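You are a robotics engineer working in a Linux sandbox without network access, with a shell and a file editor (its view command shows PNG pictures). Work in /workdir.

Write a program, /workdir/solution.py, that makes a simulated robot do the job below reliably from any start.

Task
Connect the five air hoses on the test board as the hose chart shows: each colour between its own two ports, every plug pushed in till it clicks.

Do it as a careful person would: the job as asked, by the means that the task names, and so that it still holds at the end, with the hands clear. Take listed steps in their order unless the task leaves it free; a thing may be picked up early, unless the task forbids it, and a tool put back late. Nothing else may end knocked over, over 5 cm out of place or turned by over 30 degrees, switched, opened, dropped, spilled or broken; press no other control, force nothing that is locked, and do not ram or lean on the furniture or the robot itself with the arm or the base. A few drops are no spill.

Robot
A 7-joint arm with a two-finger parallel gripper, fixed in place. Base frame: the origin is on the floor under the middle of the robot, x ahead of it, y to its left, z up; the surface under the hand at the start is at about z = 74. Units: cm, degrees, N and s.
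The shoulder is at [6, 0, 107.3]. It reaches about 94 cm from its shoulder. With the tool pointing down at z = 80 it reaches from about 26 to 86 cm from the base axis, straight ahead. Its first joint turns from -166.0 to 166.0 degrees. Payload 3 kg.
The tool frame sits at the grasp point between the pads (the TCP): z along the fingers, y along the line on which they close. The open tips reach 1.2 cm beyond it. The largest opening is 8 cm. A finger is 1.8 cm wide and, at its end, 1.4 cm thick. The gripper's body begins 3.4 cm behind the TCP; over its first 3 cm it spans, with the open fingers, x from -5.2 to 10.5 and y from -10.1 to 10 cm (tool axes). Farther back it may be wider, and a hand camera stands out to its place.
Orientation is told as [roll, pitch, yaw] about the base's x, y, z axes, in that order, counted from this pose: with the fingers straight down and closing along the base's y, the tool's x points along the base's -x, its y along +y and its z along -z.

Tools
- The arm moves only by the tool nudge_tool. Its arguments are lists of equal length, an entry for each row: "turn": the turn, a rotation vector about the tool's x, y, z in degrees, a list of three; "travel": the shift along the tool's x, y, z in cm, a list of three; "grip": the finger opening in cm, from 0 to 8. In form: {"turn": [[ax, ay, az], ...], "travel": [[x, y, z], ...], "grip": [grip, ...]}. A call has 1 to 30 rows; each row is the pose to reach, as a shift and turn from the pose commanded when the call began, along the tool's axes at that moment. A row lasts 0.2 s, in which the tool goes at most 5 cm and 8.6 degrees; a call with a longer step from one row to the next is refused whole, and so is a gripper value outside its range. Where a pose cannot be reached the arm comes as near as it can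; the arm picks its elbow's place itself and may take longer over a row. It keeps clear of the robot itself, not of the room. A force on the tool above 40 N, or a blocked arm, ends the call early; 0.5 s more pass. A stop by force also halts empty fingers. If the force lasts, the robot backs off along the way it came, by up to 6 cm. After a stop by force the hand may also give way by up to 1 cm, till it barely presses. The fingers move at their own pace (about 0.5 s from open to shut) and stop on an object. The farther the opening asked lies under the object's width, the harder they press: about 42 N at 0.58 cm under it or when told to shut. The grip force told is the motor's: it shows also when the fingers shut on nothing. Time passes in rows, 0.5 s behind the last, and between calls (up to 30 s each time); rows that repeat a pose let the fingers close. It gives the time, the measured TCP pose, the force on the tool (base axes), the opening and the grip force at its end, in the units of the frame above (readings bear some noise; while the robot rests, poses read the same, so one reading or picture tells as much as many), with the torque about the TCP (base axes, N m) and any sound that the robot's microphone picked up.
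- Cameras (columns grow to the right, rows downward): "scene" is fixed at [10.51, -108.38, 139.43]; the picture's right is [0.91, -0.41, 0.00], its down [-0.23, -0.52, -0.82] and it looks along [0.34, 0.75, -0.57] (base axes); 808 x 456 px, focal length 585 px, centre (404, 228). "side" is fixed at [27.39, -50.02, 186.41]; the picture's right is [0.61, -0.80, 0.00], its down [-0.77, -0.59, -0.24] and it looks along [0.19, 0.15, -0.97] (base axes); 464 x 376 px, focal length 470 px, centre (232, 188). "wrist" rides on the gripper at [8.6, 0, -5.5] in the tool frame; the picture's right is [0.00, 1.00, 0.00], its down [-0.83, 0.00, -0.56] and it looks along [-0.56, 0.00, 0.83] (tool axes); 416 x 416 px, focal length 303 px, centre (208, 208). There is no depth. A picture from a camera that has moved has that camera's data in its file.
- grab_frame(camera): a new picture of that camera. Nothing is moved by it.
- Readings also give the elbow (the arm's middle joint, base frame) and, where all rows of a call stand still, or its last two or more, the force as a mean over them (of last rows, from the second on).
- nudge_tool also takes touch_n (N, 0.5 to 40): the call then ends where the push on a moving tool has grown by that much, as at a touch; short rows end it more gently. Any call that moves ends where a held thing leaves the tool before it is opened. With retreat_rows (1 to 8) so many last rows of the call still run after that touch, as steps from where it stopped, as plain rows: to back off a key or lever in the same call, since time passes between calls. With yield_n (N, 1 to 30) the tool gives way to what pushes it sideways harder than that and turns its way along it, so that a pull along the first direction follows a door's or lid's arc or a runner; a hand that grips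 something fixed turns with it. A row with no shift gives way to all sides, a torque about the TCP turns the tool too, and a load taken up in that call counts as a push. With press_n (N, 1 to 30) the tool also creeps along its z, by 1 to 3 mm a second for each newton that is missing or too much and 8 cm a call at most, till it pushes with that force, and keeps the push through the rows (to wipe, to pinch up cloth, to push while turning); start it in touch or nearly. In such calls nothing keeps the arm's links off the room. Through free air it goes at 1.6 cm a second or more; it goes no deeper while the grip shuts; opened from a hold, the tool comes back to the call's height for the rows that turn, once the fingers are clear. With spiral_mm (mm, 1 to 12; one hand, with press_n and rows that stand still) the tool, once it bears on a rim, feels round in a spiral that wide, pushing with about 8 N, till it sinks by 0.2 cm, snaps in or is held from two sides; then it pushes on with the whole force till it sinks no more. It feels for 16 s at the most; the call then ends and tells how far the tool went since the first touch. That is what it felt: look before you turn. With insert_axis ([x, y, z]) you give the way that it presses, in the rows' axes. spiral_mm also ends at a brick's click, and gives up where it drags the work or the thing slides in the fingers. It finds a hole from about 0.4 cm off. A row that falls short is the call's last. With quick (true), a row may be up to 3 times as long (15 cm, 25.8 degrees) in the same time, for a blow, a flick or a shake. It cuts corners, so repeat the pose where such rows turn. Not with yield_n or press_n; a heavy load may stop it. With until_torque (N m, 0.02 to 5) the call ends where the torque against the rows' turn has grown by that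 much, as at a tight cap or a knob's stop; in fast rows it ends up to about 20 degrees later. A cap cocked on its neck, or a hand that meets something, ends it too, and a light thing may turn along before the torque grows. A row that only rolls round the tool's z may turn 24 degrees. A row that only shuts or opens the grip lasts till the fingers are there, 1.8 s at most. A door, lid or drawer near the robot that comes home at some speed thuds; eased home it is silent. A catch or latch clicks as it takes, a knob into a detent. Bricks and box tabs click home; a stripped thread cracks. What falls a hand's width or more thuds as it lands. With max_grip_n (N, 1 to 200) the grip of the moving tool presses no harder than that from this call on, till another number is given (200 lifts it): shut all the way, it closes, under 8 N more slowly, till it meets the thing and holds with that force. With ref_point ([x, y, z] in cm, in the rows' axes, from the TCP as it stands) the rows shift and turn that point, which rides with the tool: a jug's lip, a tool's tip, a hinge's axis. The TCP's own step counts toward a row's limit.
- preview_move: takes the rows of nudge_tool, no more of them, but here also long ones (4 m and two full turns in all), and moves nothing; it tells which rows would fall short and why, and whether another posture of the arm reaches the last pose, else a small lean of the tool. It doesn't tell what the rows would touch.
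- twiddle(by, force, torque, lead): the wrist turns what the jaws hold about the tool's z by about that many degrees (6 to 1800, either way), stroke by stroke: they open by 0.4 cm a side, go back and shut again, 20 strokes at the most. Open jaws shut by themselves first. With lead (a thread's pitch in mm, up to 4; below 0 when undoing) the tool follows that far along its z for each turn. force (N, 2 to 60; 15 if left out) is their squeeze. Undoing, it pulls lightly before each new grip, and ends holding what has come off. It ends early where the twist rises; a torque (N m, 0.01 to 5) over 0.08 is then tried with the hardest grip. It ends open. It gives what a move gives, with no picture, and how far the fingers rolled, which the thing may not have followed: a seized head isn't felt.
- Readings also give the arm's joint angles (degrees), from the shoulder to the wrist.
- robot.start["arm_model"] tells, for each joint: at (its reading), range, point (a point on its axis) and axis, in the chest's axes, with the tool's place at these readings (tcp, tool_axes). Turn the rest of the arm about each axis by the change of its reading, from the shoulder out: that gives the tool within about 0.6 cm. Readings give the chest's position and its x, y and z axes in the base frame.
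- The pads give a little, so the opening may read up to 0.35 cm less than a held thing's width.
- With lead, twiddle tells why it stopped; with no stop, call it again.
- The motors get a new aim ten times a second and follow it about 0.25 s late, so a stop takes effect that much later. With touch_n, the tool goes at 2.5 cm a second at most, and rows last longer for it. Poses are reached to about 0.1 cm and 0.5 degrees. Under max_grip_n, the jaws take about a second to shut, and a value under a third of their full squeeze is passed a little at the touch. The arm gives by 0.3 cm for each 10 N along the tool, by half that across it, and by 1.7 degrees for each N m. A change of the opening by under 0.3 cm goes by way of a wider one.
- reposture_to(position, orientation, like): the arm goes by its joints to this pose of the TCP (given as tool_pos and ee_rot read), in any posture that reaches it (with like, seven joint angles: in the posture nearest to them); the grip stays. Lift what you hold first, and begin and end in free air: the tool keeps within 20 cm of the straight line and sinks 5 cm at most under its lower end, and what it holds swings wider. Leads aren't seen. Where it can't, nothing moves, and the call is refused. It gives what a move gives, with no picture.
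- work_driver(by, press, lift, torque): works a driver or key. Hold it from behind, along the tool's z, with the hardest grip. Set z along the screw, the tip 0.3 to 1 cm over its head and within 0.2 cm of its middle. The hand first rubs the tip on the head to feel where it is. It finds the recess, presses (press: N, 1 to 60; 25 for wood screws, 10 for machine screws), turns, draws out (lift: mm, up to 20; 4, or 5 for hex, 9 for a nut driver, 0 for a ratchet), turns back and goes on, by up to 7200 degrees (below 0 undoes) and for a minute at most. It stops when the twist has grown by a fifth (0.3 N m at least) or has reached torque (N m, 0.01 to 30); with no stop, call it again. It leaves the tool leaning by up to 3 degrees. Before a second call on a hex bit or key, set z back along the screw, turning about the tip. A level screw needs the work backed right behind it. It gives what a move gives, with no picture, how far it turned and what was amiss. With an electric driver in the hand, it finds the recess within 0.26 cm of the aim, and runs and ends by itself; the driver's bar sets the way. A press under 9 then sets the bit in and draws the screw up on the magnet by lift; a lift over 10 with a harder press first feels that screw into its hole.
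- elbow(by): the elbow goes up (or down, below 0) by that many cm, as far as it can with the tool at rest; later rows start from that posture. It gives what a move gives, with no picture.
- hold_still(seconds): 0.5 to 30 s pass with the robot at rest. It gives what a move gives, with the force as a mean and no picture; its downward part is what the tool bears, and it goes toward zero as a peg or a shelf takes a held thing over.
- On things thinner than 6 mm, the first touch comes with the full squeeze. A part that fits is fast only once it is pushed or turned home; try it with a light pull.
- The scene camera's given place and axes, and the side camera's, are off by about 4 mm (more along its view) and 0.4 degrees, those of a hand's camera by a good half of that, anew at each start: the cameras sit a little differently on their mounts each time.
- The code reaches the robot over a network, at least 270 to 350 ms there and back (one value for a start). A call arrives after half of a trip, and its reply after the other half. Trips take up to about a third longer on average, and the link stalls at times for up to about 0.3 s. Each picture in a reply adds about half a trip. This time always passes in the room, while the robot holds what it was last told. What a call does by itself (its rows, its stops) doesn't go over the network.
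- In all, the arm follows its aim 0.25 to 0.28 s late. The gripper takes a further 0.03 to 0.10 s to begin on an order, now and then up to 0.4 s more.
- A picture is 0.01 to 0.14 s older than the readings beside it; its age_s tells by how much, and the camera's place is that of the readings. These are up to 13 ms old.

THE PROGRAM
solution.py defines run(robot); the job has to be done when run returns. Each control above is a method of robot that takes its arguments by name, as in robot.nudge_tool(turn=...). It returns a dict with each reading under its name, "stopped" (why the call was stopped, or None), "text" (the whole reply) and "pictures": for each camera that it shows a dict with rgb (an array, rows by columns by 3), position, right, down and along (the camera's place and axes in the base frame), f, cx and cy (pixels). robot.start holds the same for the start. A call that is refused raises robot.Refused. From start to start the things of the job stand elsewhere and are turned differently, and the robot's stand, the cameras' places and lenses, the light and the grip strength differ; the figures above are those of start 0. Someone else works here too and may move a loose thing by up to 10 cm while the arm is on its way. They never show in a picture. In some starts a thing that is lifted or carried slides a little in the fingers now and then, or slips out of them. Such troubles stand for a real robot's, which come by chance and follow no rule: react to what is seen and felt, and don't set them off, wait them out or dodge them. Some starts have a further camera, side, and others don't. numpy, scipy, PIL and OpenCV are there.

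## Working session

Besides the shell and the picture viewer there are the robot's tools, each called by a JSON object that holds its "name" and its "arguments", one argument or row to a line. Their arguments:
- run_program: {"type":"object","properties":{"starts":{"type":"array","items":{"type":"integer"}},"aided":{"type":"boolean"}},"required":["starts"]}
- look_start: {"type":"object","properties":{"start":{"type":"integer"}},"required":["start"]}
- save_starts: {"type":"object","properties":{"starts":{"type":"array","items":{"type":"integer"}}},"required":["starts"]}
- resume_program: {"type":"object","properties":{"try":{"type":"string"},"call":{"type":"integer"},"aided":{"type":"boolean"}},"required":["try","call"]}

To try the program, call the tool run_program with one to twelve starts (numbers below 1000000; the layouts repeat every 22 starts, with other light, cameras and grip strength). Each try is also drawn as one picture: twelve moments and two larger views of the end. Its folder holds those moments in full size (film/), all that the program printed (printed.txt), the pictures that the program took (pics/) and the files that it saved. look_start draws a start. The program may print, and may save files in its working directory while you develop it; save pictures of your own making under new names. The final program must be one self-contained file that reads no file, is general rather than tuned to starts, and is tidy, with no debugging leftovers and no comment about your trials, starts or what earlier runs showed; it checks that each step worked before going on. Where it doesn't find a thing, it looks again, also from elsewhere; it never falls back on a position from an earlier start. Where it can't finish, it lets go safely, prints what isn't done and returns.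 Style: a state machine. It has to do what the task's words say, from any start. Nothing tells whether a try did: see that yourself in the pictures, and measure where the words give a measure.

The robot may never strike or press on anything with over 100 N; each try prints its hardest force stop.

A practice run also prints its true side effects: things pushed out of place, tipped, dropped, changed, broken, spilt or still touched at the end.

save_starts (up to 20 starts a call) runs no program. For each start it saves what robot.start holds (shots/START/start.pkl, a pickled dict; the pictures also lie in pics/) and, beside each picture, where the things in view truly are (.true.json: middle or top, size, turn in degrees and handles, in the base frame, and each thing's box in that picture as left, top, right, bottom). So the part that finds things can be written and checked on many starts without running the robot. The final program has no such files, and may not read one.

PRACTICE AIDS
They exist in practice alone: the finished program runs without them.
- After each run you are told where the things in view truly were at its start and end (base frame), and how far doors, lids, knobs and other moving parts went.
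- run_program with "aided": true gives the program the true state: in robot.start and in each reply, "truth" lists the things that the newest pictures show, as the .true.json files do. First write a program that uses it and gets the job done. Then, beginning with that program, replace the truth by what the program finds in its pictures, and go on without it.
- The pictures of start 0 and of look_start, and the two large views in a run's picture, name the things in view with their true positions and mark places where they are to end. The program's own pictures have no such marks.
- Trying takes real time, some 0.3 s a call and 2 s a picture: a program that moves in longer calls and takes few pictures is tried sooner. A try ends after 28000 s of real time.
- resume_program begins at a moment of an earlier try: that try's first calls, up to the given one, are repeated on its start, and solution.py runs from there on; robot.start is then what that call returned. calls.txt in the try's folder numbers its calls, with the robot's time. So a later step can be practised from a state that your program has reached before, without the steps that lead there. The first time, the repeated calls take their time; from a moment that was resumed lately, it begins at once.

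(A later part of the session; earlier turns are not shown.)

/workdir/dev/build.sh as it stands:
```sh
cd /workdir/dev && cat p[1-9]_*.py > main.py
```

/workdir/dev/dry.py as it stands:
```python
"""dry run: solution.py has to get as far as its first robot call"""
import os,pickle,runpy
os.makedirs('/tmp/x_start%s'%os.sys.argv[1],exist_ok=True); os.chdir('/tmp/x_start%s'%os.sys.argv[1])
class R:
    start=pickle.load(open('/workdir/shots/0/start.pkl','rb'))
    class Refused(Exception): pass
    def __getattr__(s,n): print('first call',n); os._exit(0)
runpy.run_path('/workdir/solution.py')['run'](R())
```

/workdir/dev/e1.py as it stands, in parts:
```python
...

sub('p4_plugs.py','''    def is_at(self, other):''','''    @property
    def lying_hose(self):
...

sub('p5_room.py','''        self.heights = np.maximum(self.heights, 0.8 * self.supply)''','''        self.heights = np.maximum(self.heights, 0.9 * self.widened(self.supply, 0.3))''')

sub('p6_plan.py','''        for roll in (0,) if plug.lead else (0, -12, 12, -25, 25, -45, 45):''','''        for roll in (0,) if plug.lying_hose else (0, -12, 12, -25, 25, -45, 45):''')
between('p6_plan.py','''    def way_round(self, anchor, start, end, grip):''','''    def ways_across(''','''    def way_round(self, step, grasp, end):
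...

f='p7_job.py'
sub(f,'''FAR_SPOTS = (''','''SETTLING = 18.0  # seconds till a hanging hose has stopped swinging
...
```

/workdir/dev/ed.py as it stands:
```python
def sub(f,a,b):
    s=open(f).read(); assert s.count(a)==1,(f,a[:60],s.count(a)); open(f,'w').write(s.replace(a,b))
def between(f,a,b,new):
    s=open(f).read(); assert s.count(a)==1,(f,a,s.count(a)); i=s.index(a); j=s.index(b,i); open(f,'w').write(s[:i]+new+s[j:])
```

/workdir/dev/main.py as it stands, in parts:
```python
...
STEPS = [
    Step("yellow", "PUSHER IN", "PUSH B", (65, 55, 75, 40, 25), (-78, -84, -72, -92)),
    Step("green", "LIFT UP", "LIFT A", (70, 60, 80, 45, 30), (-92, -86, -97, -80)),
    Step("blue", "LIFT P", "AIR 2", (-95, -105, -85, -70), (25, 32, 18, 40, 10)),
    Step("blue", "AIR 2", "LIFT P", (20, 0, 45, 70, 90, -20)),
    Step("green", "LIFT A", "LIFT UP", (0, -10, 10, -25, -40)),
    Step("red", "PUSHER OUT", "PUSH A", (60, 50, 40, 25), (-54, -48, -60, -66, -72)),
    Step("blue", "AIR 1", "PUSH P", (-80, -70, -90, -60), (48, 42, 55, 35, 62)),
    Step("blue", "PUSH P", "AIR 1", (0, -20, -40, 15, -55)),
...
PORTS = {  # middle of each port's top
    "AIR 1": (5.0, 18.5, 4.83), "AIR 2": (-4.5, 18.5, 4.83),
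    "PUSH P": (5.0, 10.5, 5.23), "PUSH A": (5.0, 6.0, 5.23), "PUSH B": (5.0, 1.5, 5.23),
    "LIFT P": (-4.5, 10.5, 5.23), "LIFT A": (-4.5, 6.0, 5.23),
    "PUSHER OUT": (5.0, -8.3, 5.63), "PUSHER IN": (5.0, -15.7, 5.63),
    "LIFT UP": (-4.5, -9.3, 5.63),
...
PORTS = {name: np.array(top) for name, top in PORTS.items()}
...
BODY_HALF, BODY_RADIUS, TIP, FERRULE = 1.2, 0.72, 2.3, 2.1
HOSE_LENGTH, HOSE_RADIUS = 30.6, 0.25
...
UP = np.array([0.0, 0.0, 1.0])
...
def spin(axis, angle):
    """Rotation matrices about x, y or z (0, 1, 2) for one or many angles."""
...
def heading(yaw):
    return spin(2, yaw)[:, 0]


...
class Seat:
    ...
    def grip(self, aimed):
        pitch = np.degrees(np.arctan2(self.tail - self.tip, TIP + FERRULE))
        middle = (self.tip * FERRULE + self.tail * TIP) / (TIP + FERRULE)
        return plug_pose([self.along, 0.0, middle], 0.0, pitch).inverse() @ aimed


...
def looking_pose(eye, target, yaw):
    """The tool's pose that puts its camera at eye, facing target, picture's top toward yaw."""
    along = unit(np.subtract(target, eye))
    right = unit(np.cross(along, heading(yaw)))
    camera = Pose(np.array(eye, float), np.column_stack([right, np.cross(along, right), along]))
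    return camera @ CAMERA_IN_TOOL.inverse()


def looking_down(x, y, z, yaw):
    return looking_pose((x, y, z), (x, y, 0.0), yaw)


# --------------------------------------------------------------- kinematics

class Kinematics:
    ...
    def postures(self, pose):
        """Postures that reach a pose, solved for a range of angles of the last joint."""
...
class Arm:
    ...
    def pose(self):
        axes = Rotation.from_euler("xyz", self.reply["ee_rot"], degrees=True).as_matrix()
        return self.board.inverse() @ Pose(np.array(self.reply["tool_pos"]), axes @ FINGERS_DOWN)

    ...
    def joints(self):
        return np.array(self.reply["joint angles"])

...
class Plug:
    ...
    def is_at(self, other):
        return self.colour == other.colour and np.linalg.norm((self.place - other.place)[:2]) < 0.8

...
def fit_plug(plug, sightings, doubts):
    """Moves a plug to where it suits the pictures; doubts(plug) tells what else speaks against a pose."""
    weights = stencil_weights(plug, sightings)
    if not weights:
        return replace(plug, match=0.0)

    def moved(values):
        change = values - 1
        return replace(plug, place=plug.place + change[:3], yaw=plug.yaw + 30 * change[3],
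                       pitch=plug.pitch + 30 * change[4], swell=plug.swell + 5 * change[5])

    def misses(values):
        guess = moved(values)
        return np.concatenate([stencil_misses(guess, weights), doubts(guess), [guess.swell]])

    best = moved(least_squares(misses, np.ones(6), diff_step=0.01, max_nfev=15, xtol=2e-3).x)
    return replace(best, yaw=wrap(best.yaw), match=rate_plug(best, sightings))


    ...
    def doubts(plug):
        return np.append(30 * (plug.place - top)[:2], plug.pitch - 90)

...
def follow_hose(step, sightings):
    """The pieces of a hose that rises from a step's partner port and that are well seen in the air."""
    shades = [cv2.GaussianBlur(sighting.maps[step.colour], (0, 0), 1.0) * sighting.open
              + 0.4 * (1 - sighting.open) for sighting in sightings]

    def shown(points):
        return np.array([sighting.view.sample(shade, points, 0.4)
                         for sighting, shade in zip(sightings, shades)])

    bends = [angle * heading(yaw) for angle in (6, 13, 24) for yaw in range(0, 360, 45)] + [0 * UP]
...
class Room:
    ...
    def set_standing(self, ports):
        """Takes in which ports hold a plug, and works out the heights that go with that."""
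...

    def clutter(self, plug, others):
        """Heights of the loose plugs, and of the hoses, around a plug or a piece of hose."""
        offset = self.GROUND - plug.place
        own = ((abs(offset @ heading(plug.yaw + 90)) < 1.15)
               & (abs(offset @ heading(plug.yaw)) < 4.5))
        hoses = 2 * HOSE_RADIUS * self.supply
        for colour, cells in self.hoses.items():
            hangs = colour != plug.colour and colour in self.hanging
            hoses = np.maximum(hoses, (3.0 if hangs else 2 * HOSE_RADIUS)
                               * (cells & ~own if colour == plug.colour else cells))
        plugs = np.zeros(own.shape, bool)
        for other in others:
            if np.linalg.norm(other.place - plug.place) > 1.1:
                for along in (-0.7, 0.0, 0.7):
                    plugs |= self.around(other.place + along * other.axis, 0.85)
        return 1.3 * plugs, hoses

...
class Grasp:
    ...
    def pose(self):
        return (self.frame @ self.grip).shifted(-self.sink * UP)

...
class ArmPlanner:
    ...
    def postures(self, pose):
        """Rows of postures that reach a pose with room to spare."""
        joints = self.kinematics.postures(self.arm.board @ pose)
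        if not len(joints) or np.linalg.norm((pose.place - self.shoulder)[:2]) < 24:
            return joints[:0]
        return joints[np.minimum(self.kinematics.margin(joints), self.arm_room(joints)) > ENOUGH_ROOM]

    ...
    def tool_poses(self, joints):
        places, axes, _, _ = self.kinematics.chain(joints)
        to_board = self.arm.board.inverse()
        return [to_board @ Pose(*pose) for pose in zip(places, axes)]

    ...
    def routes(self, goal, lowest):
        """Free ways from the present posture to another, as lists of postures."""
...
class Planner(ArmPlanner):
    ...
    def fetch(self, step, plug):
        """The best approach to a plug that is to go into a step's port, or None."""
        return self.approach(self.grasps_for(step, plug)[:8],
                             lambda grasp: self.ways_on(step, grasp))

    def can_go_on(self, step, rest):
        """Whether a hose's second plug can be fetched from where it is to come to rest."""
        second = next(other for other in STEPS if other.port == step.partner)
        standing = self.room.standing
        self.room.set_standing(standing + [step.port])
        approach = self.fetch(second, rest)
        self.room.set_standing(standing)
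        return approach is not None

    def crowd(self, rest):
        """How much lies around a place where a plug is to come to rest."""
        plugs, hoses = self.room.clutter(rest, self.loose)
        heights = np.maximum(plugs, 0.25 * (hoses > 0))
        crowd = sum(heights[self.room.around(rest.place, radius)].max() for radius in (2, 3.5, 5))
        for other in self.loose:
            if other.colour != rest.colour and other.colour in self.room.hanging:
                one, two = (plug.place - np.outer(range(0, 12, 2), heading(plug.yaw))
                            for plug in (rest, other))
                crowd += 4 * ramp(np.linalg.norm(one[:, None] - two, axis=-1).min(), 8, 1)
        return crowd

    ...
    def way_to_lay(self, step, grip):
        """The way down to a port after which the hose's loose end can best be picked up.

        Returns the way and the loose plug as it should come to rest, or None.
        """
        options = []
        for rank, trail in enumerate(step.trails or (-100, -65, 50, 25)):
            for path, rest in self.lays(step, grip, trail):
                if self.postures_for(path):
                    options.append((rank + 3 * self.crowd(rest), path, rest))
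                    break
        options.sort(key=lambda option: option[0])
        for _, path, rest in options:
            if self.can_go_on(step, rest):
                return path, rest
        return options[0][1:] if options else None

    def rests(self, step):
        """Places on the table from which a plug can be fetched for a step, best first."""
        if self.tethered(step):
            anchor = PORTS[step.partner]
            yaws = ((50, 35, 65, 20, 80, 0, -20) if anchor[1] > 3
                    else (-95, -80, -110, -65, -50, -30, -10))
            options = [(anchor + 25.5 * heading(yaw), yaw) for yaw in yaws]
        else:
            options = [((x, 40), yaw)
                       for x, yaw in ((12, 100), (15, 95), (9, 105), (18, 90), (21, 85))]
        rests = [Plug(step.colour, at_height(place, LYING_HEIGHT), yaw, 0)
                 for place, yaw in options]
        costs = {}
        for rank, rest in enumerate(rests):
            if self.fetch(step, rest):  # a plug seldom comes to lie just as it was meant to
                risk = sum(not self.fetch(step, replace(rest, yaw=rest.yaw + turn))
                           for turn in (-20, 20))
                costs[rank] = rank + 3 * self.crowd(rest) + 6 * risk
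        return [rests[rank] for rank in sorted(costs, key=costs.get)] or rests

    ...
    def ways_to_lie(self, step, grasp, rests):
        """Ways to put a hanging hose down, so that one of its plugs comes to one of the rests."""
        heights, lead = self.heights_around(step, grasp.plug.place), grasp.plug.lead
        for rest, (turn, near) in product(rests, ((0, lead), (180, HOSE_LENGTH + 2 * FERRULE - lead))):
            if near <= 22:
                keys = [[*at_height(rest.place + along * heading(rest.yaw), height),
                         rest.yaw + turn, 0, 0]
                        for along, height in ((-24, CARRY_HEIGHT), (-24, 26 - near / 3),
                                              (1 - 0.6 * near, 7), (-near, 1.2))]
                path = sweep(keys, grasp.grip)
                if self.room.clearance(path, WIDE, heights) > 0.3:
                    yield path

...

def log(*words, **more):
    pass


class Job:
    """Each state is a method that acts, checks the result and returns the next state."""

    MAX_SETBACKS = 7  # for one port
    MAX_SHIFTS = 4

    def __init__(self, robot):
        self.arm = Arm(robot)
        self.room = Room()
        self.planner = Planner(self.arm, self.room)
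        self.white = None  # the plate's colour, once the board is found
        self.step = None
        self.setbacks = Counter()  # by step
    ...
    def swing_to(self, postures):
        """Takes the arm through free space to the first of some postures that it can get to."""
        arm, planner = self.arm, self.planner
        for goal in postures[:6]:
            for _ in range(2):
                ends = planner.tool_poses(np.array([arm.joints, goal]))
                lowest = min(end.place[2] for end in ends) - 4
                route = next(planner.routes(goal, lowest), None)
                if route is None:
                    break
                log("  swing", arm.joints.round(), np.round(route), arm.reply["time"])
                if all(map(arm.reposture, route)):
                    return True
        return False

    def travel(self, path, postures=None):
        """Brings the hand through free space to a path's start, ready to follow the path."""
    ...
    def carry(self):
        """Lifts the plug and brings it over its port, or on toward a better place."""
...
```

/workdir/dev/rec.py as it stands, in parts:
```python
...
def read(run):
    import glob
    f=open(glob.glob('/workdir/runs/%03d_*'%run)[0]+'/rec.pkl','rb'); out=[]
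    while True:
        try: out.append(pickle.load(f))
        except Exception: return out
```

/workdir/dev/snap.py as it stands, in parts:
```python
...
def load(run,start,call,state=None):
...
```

```bash
cd /workdir/dev; export OMP_NUM_THREADS=1; cat > /tmp/e.py <<'EOF'
from ed import *
sub('p1_geometry.py','(-80, -70, -90, -60), (48, 42, 55, 35, 62))','(-80, -70, -90, -60), (35, 42, 28, 48, 55, 62))')
between('p6_plan.py','    def can_go_on(self, step, rest):','    def crowd(self','''    def risk(self, step, rest):
        """How likely the second plug of a step's hose is out of reach if it lands about a rest."""
        second = next(other for other in STEPS if other.port == step.partner)
        top, standing = PORTS[step.port], self.room.standing
        self.room.set_standing(standing + [step.port])
        landings = [replace(rest, place=top + spin(2, swing) @ (rest.place - top), yaw=rest.yaw + turn)
                    for swing, turn in ((0, 0), (-7, -7), (7, 7), (0, -15), (0, 15))]
        failed = [self.fetch(second, landing) is None for landing in landings]
        self.room.set_standing(standing)
        return np.average(failed, weights=(2, 1, 1, 1, 1))

''')
between('p6_plan.py','        options.sort(key=lambda option: option[0])\n        for _, path, rest in options:','    def rests(self','''        best, least = None, np.inf
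        for cost, path, rest in sorted(options, key=lambda option: option[0]):
            if cost < least:
                cost += 18 * self.risk(step, rest)
            if cost < least:
                best, least = (path, rest), cost
        return best

''')
sub('p5_room.py','''        plugs = np.zeros(own.shape, bool)
''','''        if plug.lying_hose:
            hoses = np.maximum(hoses, 3.0 * self.arches(others))
        plugs = np.zeros(own.shape, bool)
''')
sub('p5_room.py','''    def clutter(self, plug, others):''','''    def arches(self, loose):
        """The cells over which hoses hang from their ports down to their loose plugs."""
        cells = np.zeros(self.bare.shape, np.uint8)
        for step, plug in product(STEPS, loose):
            if (plug.colour == step.colour and step.port in self.standing
                    and step.partner not in self.standing):
                ends = np.array([PORTS[step.port], plug.place - 6 * heading(plug.yaw), plug.place])
                corners = np.rint((ends - self.GROUND[0, 0])[:, :2] / self.CELL).astype(np.int32)
                cv2.polylines(cells, [corners], False, 1, round(3.0 / self.CELL))
        return cells

    def clutter(self, plug, others):''')
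sub('p7_job.py','MAX_SETBACKS = 7 ','MAX_SETBACKS = 10 ')
sub('p7_job.py','MAX_SHIFTS = 4','MAX_SHIFTS = 5')
between('p7_job.py','        for goal in postures[:6]:','        return False\n\n    def travel','''        for goal in postures[:6]:
            for skipped in (0, 2, 6):  # a route that the arm refuses is not asked for again
                ends = planner.tool_poses(np.array([arm.joints, goal]))
                lowest = min(end.place[2] for end in ends) - 4
                route = next(islice(planner.routes(goal, lowest), skipped, None), None)
                if route is None:
                    break
                log("  swing", arm.joints.round(), np.round(route), arm.reply["time"])
                if all(map(arm.reposture, route)):
                    return True
''')
EOF
PYTHONPATH=. python /tmp/e.py && sh build.sh && cat > t43.py <<'EOF'
import snap,sys,re,time
from main import *
for s in (126,127,129,130,131,110,111):
    t=open('/workdir/runs/035_start%d/log.txt'%s).read(); out=[]
    for port in ('PUSHER IN','LIFT UP','LIFT P','PUSHER OUT','AIR 1'):
        c=int(re.findall(r'\[(\d+)\] == carry \S+ '+port,t)[-1])
        J=snap.load(35,s,c,'carry'); P=J.planner; P.loose=[p for p in P.loose if p is not J.held.plug and not p.is_at(J.held.plug)]
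        t0=time.time(); r=P.way_to_lay(J.step,J.seat.grip(J.held.grip))
        old=re.search(r'\[%d\] == carry.*?lay \w+ plug at (\[.*?\]) (\S+)'%c,t,re.S)
        out.append('%s: %s %s -> %s %d (%.0fs)'%(port,old[1],old[2],r[1].place[:2].round(1),r[1].yaw,time.time()-t0))
    print(s); print('\n'.join('   '+o for o in out))
EOF
python t43.py; python lg.py 35 128 300 330 -a | cut -c1-250
```

```text
126
   PUSHER IN: [  1.2 -41.9   0.9] -86.25 -> [  1.2 -41.9] -86 (2s)
   LIFT UP: [ -7.7 -35.6   0.9] -87.5 -> [ -7.7 -35.6] -87 (1s)
   LIFT P: [15.4 28.   0.9] 10.0 -> [15.4 28. ] 10 (1s)
   PUSHER OUT: [ 15.2 -32.8   0.9] -30.0 -> [ 15.2 -32.8] -30 (4s)
   AIR 1: [15.2 43.   0.9] 30.0 -> [19.1 41. ] 13 (1s)
127
   PUSHER IN: [  5.9 -42.2   0.9] -68.75 -> [  5.9 -42.2] -68 (1s)
   LIFT UP: [ -7.7 -35.6   0.9] -87.5 -> [ -7.7 -35.6] -87 (1s)
   LIFT P: [15.4 28.   0.9] 10.0 -> [15.4 28. ] 10 (1s)
   PUSHER OUT: [ 13.3 -33.5   0.9] -37.5 -> [ 13.3 -33.5] -37 (1s)
   AIR 1: [15.2 43.   0.9] 30.0 -> [19.1 41. ] 13 (1s)
129
   PUSHER IN: [  5.9 -42.2   0.9] -68.75 -> [  5.9 -42.2] -68 (1s)
   LIFT UP: [ -7.7 -35.6   0.9] -87.5 -> [ -7.7 -35.6] -87 (1s)
   LIFT P: [15.4 28.   0.9] 10.0 -> [15.4 28. ] 10 (1s)
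   PUSHER OUT: [ 13.3 -33.5   0.9] -37.5 -> [ 13.3 -33.5] -37 (3s)
   AIR 1: [15.2 43.   0.9] 30.0 -> [19.1 41. ] 13 (1s)
130
   PUSHER IN: [  5.9 -42.2   0.9] -68.75 -> [  5.9 -42.2] -68 (1s)
   LIFT UP: [ -7.7 -35.6   0.9] -87.5 -> [ -7.7 -35.6] -87 (1s)
   LIFT P: [15.4 28.   0.9] 10.0 -> [15.4 28. ] 10 (2s)
   PUSHER OUT: [ 13.3 -33.5   0.9] -37.5 -> [ 13.3 -33.5] -37 (1s)
   AIR 1: [15.2 43.   0.9] 30.0 -> [19.1 41. ] 13 (1s)
131
   PUSHER IN: [  5.9 -42.2   0.9] -68.75 -> [  5.9 -42.2] -68 (1s)
   LIFT UP: [ -7.7 -35.6   0.9] -87.5 -> [ -7.7 -35.6] -87 (1s)
   LIFT P: [15.4 28.   0.9] 10.0 -> [15.4 28. ] 10 (1s)
   PUSHER OUT: [ 15.2 -32.8   0.9] -30.0 -> [ 15.2 -32.8] -30 (1s)
   AIR 1: [15.2 43.   0.9] 30.0 -> [19.1 41. ] 13 (1s)
110
   PUSHER IN: [  5.9 -42.2   0.9] -68.75 -> [  5.9 -42.2] -68 (1s)
   LIFT UP: [ -7.7 -35.6   0.9] -87.5 -> [ -7.7 -35.6] -87 (1s)
   LIFT P: [15.4 28.   0.9] 10.0 -> [15.4 28. ] 10 (2s)
   PUSHER OUT: [ 15.2 -32.8   0.9] -30.0 -> [  9.3 -34.4] -52 (10s)
   AIR 1: [15.2 43.   0.9] 30.0 -> [21.  39.6] 5 (2s)
111
   PUSHER IN: [  5.9 -42.2   0.9] -68.75 -> [  5.9 -42.2] -68 (1s)
   LIFT UP: [ -7.7 -35.6   0.9] -87.5 -> [ -7.7 -35.6] -87 (1s)
   LIFT P: [15.4 28.   0.9] 10.0 -> [15.4 28. ] 10 (1s)
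   PUSHER OUT: [ 15.2 -32.8   0.9] -30.0 -> [ 15.2 -32.8] -30 (1s)
   AIR 1: [17.  42.1  0.9] 22.5 -> [19.1 41. ] 13 (1s)
[300] out
[300] == next_step 677.3 AIR 2
[300] == find_plug 677.3 AIR 2
[306] loose ['b [15.6 27.6 0.9] 19 6 0.95', 'y [19.5 4.1 0.9] -52 0 0.98', 'y [10.1 35.9 0.6] 91 0 0.96', 'r [22. 2.5 0.9] 54 8 0.94']
[306] plan ['blue [15.6 27.6 0.9]'] ('blue [15.6 27.6 0.9]', (-1.4), (8.33)) []
[306] == inspect 686.3 AIR 2
[306] swing [-40. -32. 138. 78. -11. 89. -70.] [[ 16. -13. 76. 103. -17. 55. -133.]
 [ 89. -4. 15. 138. 4. 34. -188.]] 686.3
 REFUSED reposture_to it found no way there; nothing moved
[309] swing [-40. -32. 138. 78. -11. 89. -70.] [[ 16. -13. 76. 103. -17. 55. -133.]
 [ 89. -4. 15. 138. 4. 34. -188.]] 686.3
 REFUSED reposture_to it found no way there; nothing moved
[313] SETBACK found no way for the arm
[313] == withdraw 686.3 AIR 2
[317] out
[317] == next_step 695.4 AIR 2
[317] == find_plug 695.4 AIR 2
[320] swing [-38. -30. 138. 80. -12. 89. -70.] [[ 0. -3. 101. 87. -39. 85. -62.]
 [ 56. 14. 65. 104. -39. 94. -47.]] 698.2
 REFUSED reposture_to it found no way there; nothing moved
[323] swing [-38. -30. 138. 80. -12. 89. -70.] [[ 0. -3. 101. 87. -39. 85. -62.]
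 [ 56. 14. 65. 104. -39. 94. -47.]] 698.2
 REFUSED reposture_to it found no way there; nothing moved
[326] swing [-38. -30. 138. 80. -12. 89. -70.] [[ -4. 2. 108. 87. -43. 88. -60.]
 [ 47. 23. 79. 103. -47. 99. -42.]] 698.2
[330] loose ['b [15.5 27.6 0.9] 19 6 0.96', 'y [10. 35.9 0.6] 91 0 0.97', 'y [19.5 4.1 0.9] -52 0 0.98', 'r [21.9 2.4 0.8] 55 7 0.94']
[330] plan ['blue [15.5 27.6 0.9]'] ('blue [15.5 27.6 0.9]', (7.9), (16.0)) ['blue [21. 10.5 0.6]']
[330] == inspect 706.8 AIR 2
[330] swing [ 46. 24. 80. 102. -47. 100. -42.] [[ 69. 12. 43. 121. 13. 54. 28.]
 [ 91. -1. 7. 141. 73. 8. 98.]] 706.8
```

```bash
cd /workdir/dev; export OMP_NUM_THREADS=1; cat > /tmp/e.py <<'EOF'
from ed import *
sub('p6_plan.py','''        failed = [self.fetch(second, landing) is None for landing in landings]
        self.room.set_standing(standing)
        return np.average(failed, weights=(2, 1, 1, 1, 1))
''','''        plans = [self.fetch(second, landing) for landing in landings]
        self.room.set_standing(standing)
        return np.average([0.4 * plan.grasp.pinches if plan else 1.0 for plan in plans],
                          weights=(2, 1, 1, 1, 1))
''')
EOF
PYTHONPATH=. python /tmp/e.py && sh build.sh && cat > strip.py <<'EOF'
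"""final.py = main.py without the log calls"""
import re,ast
s=open('main.py').read()
s=s.replace('def log(*words, **more):\n    pass\n\n\n','')
s=re.sub(r'(?m)^ +log\(.*\n','',s)
s=s.rstrip()+'\n'
assert 'log(' not in s
open('final.py','w').write(s)
t=ast.parse(s)
words=re.findall(r'\w+',s)
from collections import Counter
c=Counter(words)
for n in ast.walk(t):
    if isinstance(n,(ast.FunctionDef,ast.ClassDef)) and c[n.name]<2: print('unused',n.name)
    if isinstance(n,ast.FunctionDef):
        st={x.id for x in ast.walk(n) if isinstance(x,ast.Name) and isinstance(x.ctx,ast.Store)}|{a.arg for a in n.args.args}
        ld={x.id for x in ast.walk(n) if isinstance(x,ast.Name) and isinstance(x.ctx,ast.Load)}
        u=st-ld-{'_','self'}
        if u: print('unused in',n.name,u)
for n in t.body:
    if isinstance(n,ast.Assign):
        for x in ast.walk(n.targets[0]):
            if isinstance(x,ast.Name) and c[x.id]<2: print('unused',x.id)
    if isinstance(n,(ast.Import,ast.ImportFrom)):
        for a in n.names:
            if c[a.asname or a.name]<2: print('unused import',a.name)
for x in set(re.findall(r'self\.(\w+)',s)):
    if c[x]<2: print('unused attr',x)
for i,l in enumerate(s.split('\n')):
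    if len(l)>102: print('long',i+1,len(l))
print(len(s.split('\n')),'lines')
EOF
python strip.py; python t43.py | grep -E "AIR 1|OUT"
```

```text
unused looking_down
unused __matmul__
unused __str__
long 704 106
long 842 103
long 1447 103
long 1542 103
2149 lines
   PUSHER OUT: [ 15.2 -32.8   0.9] -30.0 -> [ 15.2 -32.8] -30 (4s)
   AIR 1: [15.2 43.   0.9] 30.0 -> [19.1 41. ] 13 (1s)
   PUSHER OUT: [ 13.3 -33.5   0.9] -37.5 -> [ 13.3 -33.5] -37 (1s)
   AIR 1: [15.2 43.   0.9] 30.0 -> [19.1 41. ] 13 (1s)
   PUSHER OUT: [ 13.3 -33.5   0.9] -37.5 -> [ 13.3 -33.5] -37 (3s)
   AIR 1: [15.2 43.   0.9] 30.0 -> [19.1 41. ] 13 (1s)
   PUSHER OUT: [ 13.3 -33.5   0.9] -37.5 -> [ 13.3 -33.5] -37 (1s)
   AIR 1: [15.2 43.   0.9] 30.0 -> [19.1 41. ] 13 (1s)
   PUSHER OUT: [ 15.2 -32.8   0.9] -30.0 -> [ 15.2 -32.8] -30 (1s)
   AIR 1: [15.2 43.   0.9] 30.0 -> [19.1 41. ] 13 (1s)
   PUSHER OUT: [ 15.2 -32.8   0.9] -30.0 -> [  9.3 -34.4] -52 (11s)
   AIR 1: [15.2 43.   0.9] 30.0 -> [21.  39.6] 5 (2s)
   PUSHER OUT: [ 15.2 -32.8   0.9] -30.0 -> [ 15.2 -32.8] -30 (1s)
   AIR 1: [17.  42.1  0.9] 22.5 -> [19.1 41. ] 13 (1s)
```

```bash
cd /workdir/dev; export OMP_NUM_THREADS=1; cat > /tmp/e.py <<'EOF'
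from ed import *
sub('p1_geometry.py','''def looking_down(x, y, z, yaw):
    return looking_pose((x, y, z), (x, y, 0.0), yaw)


''','')
sub('p4_plugs.py','''"""Moves a plug to where it suits the pictures; doubts(plug) tells what else speaks against a pose."""''','''"""Moves a plug to where it suits the pictures; doubts(plug) adds what speaks against a pose."""''')
sub('p4_plugs.py','''"""The pieces of a hose that rises from a step's partner port and that are well seen in the air."""''','''"""The pieces, well seen in the air, of the hose that rises from a step's partner port."""''')
sub('p6_plan.py','''        landings = [replace(rest, place=top + spin(2, swing) @ (rest.place - top), yaw=rest.yaw + turn)
''','''        away = rest.place - top
        landings = [replace(rest, place=top + spin(2, swing) @ away, yaw=rest.yaw + turn)
''')
sub('p6_plan.py','''        for rest, (turn, near) in product(rests, ((0, lead), (180, HOSE_LENGTH + 2 * FERRULE - lead))):
''','''        ends = (0, lead), (180, HOSE_LENGTH + 2 * FERRULE - lead)
        for rest, (turn, near) in product(rests, ends):
''')
EOF
PYTHONPATH=. python /tmp/e.py && sh build.sh && python strip.py; cp main.py old/main_036.py; cat ../solution.py; python -u dry.py 112
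```

```text
unused __matmul__
unused __str__
2147 lines
import sys; sys.path.insert(0,'/workdir/dev')
import wrap
def run(robot):
    wrap.go(robot)
first call grab_frame
```

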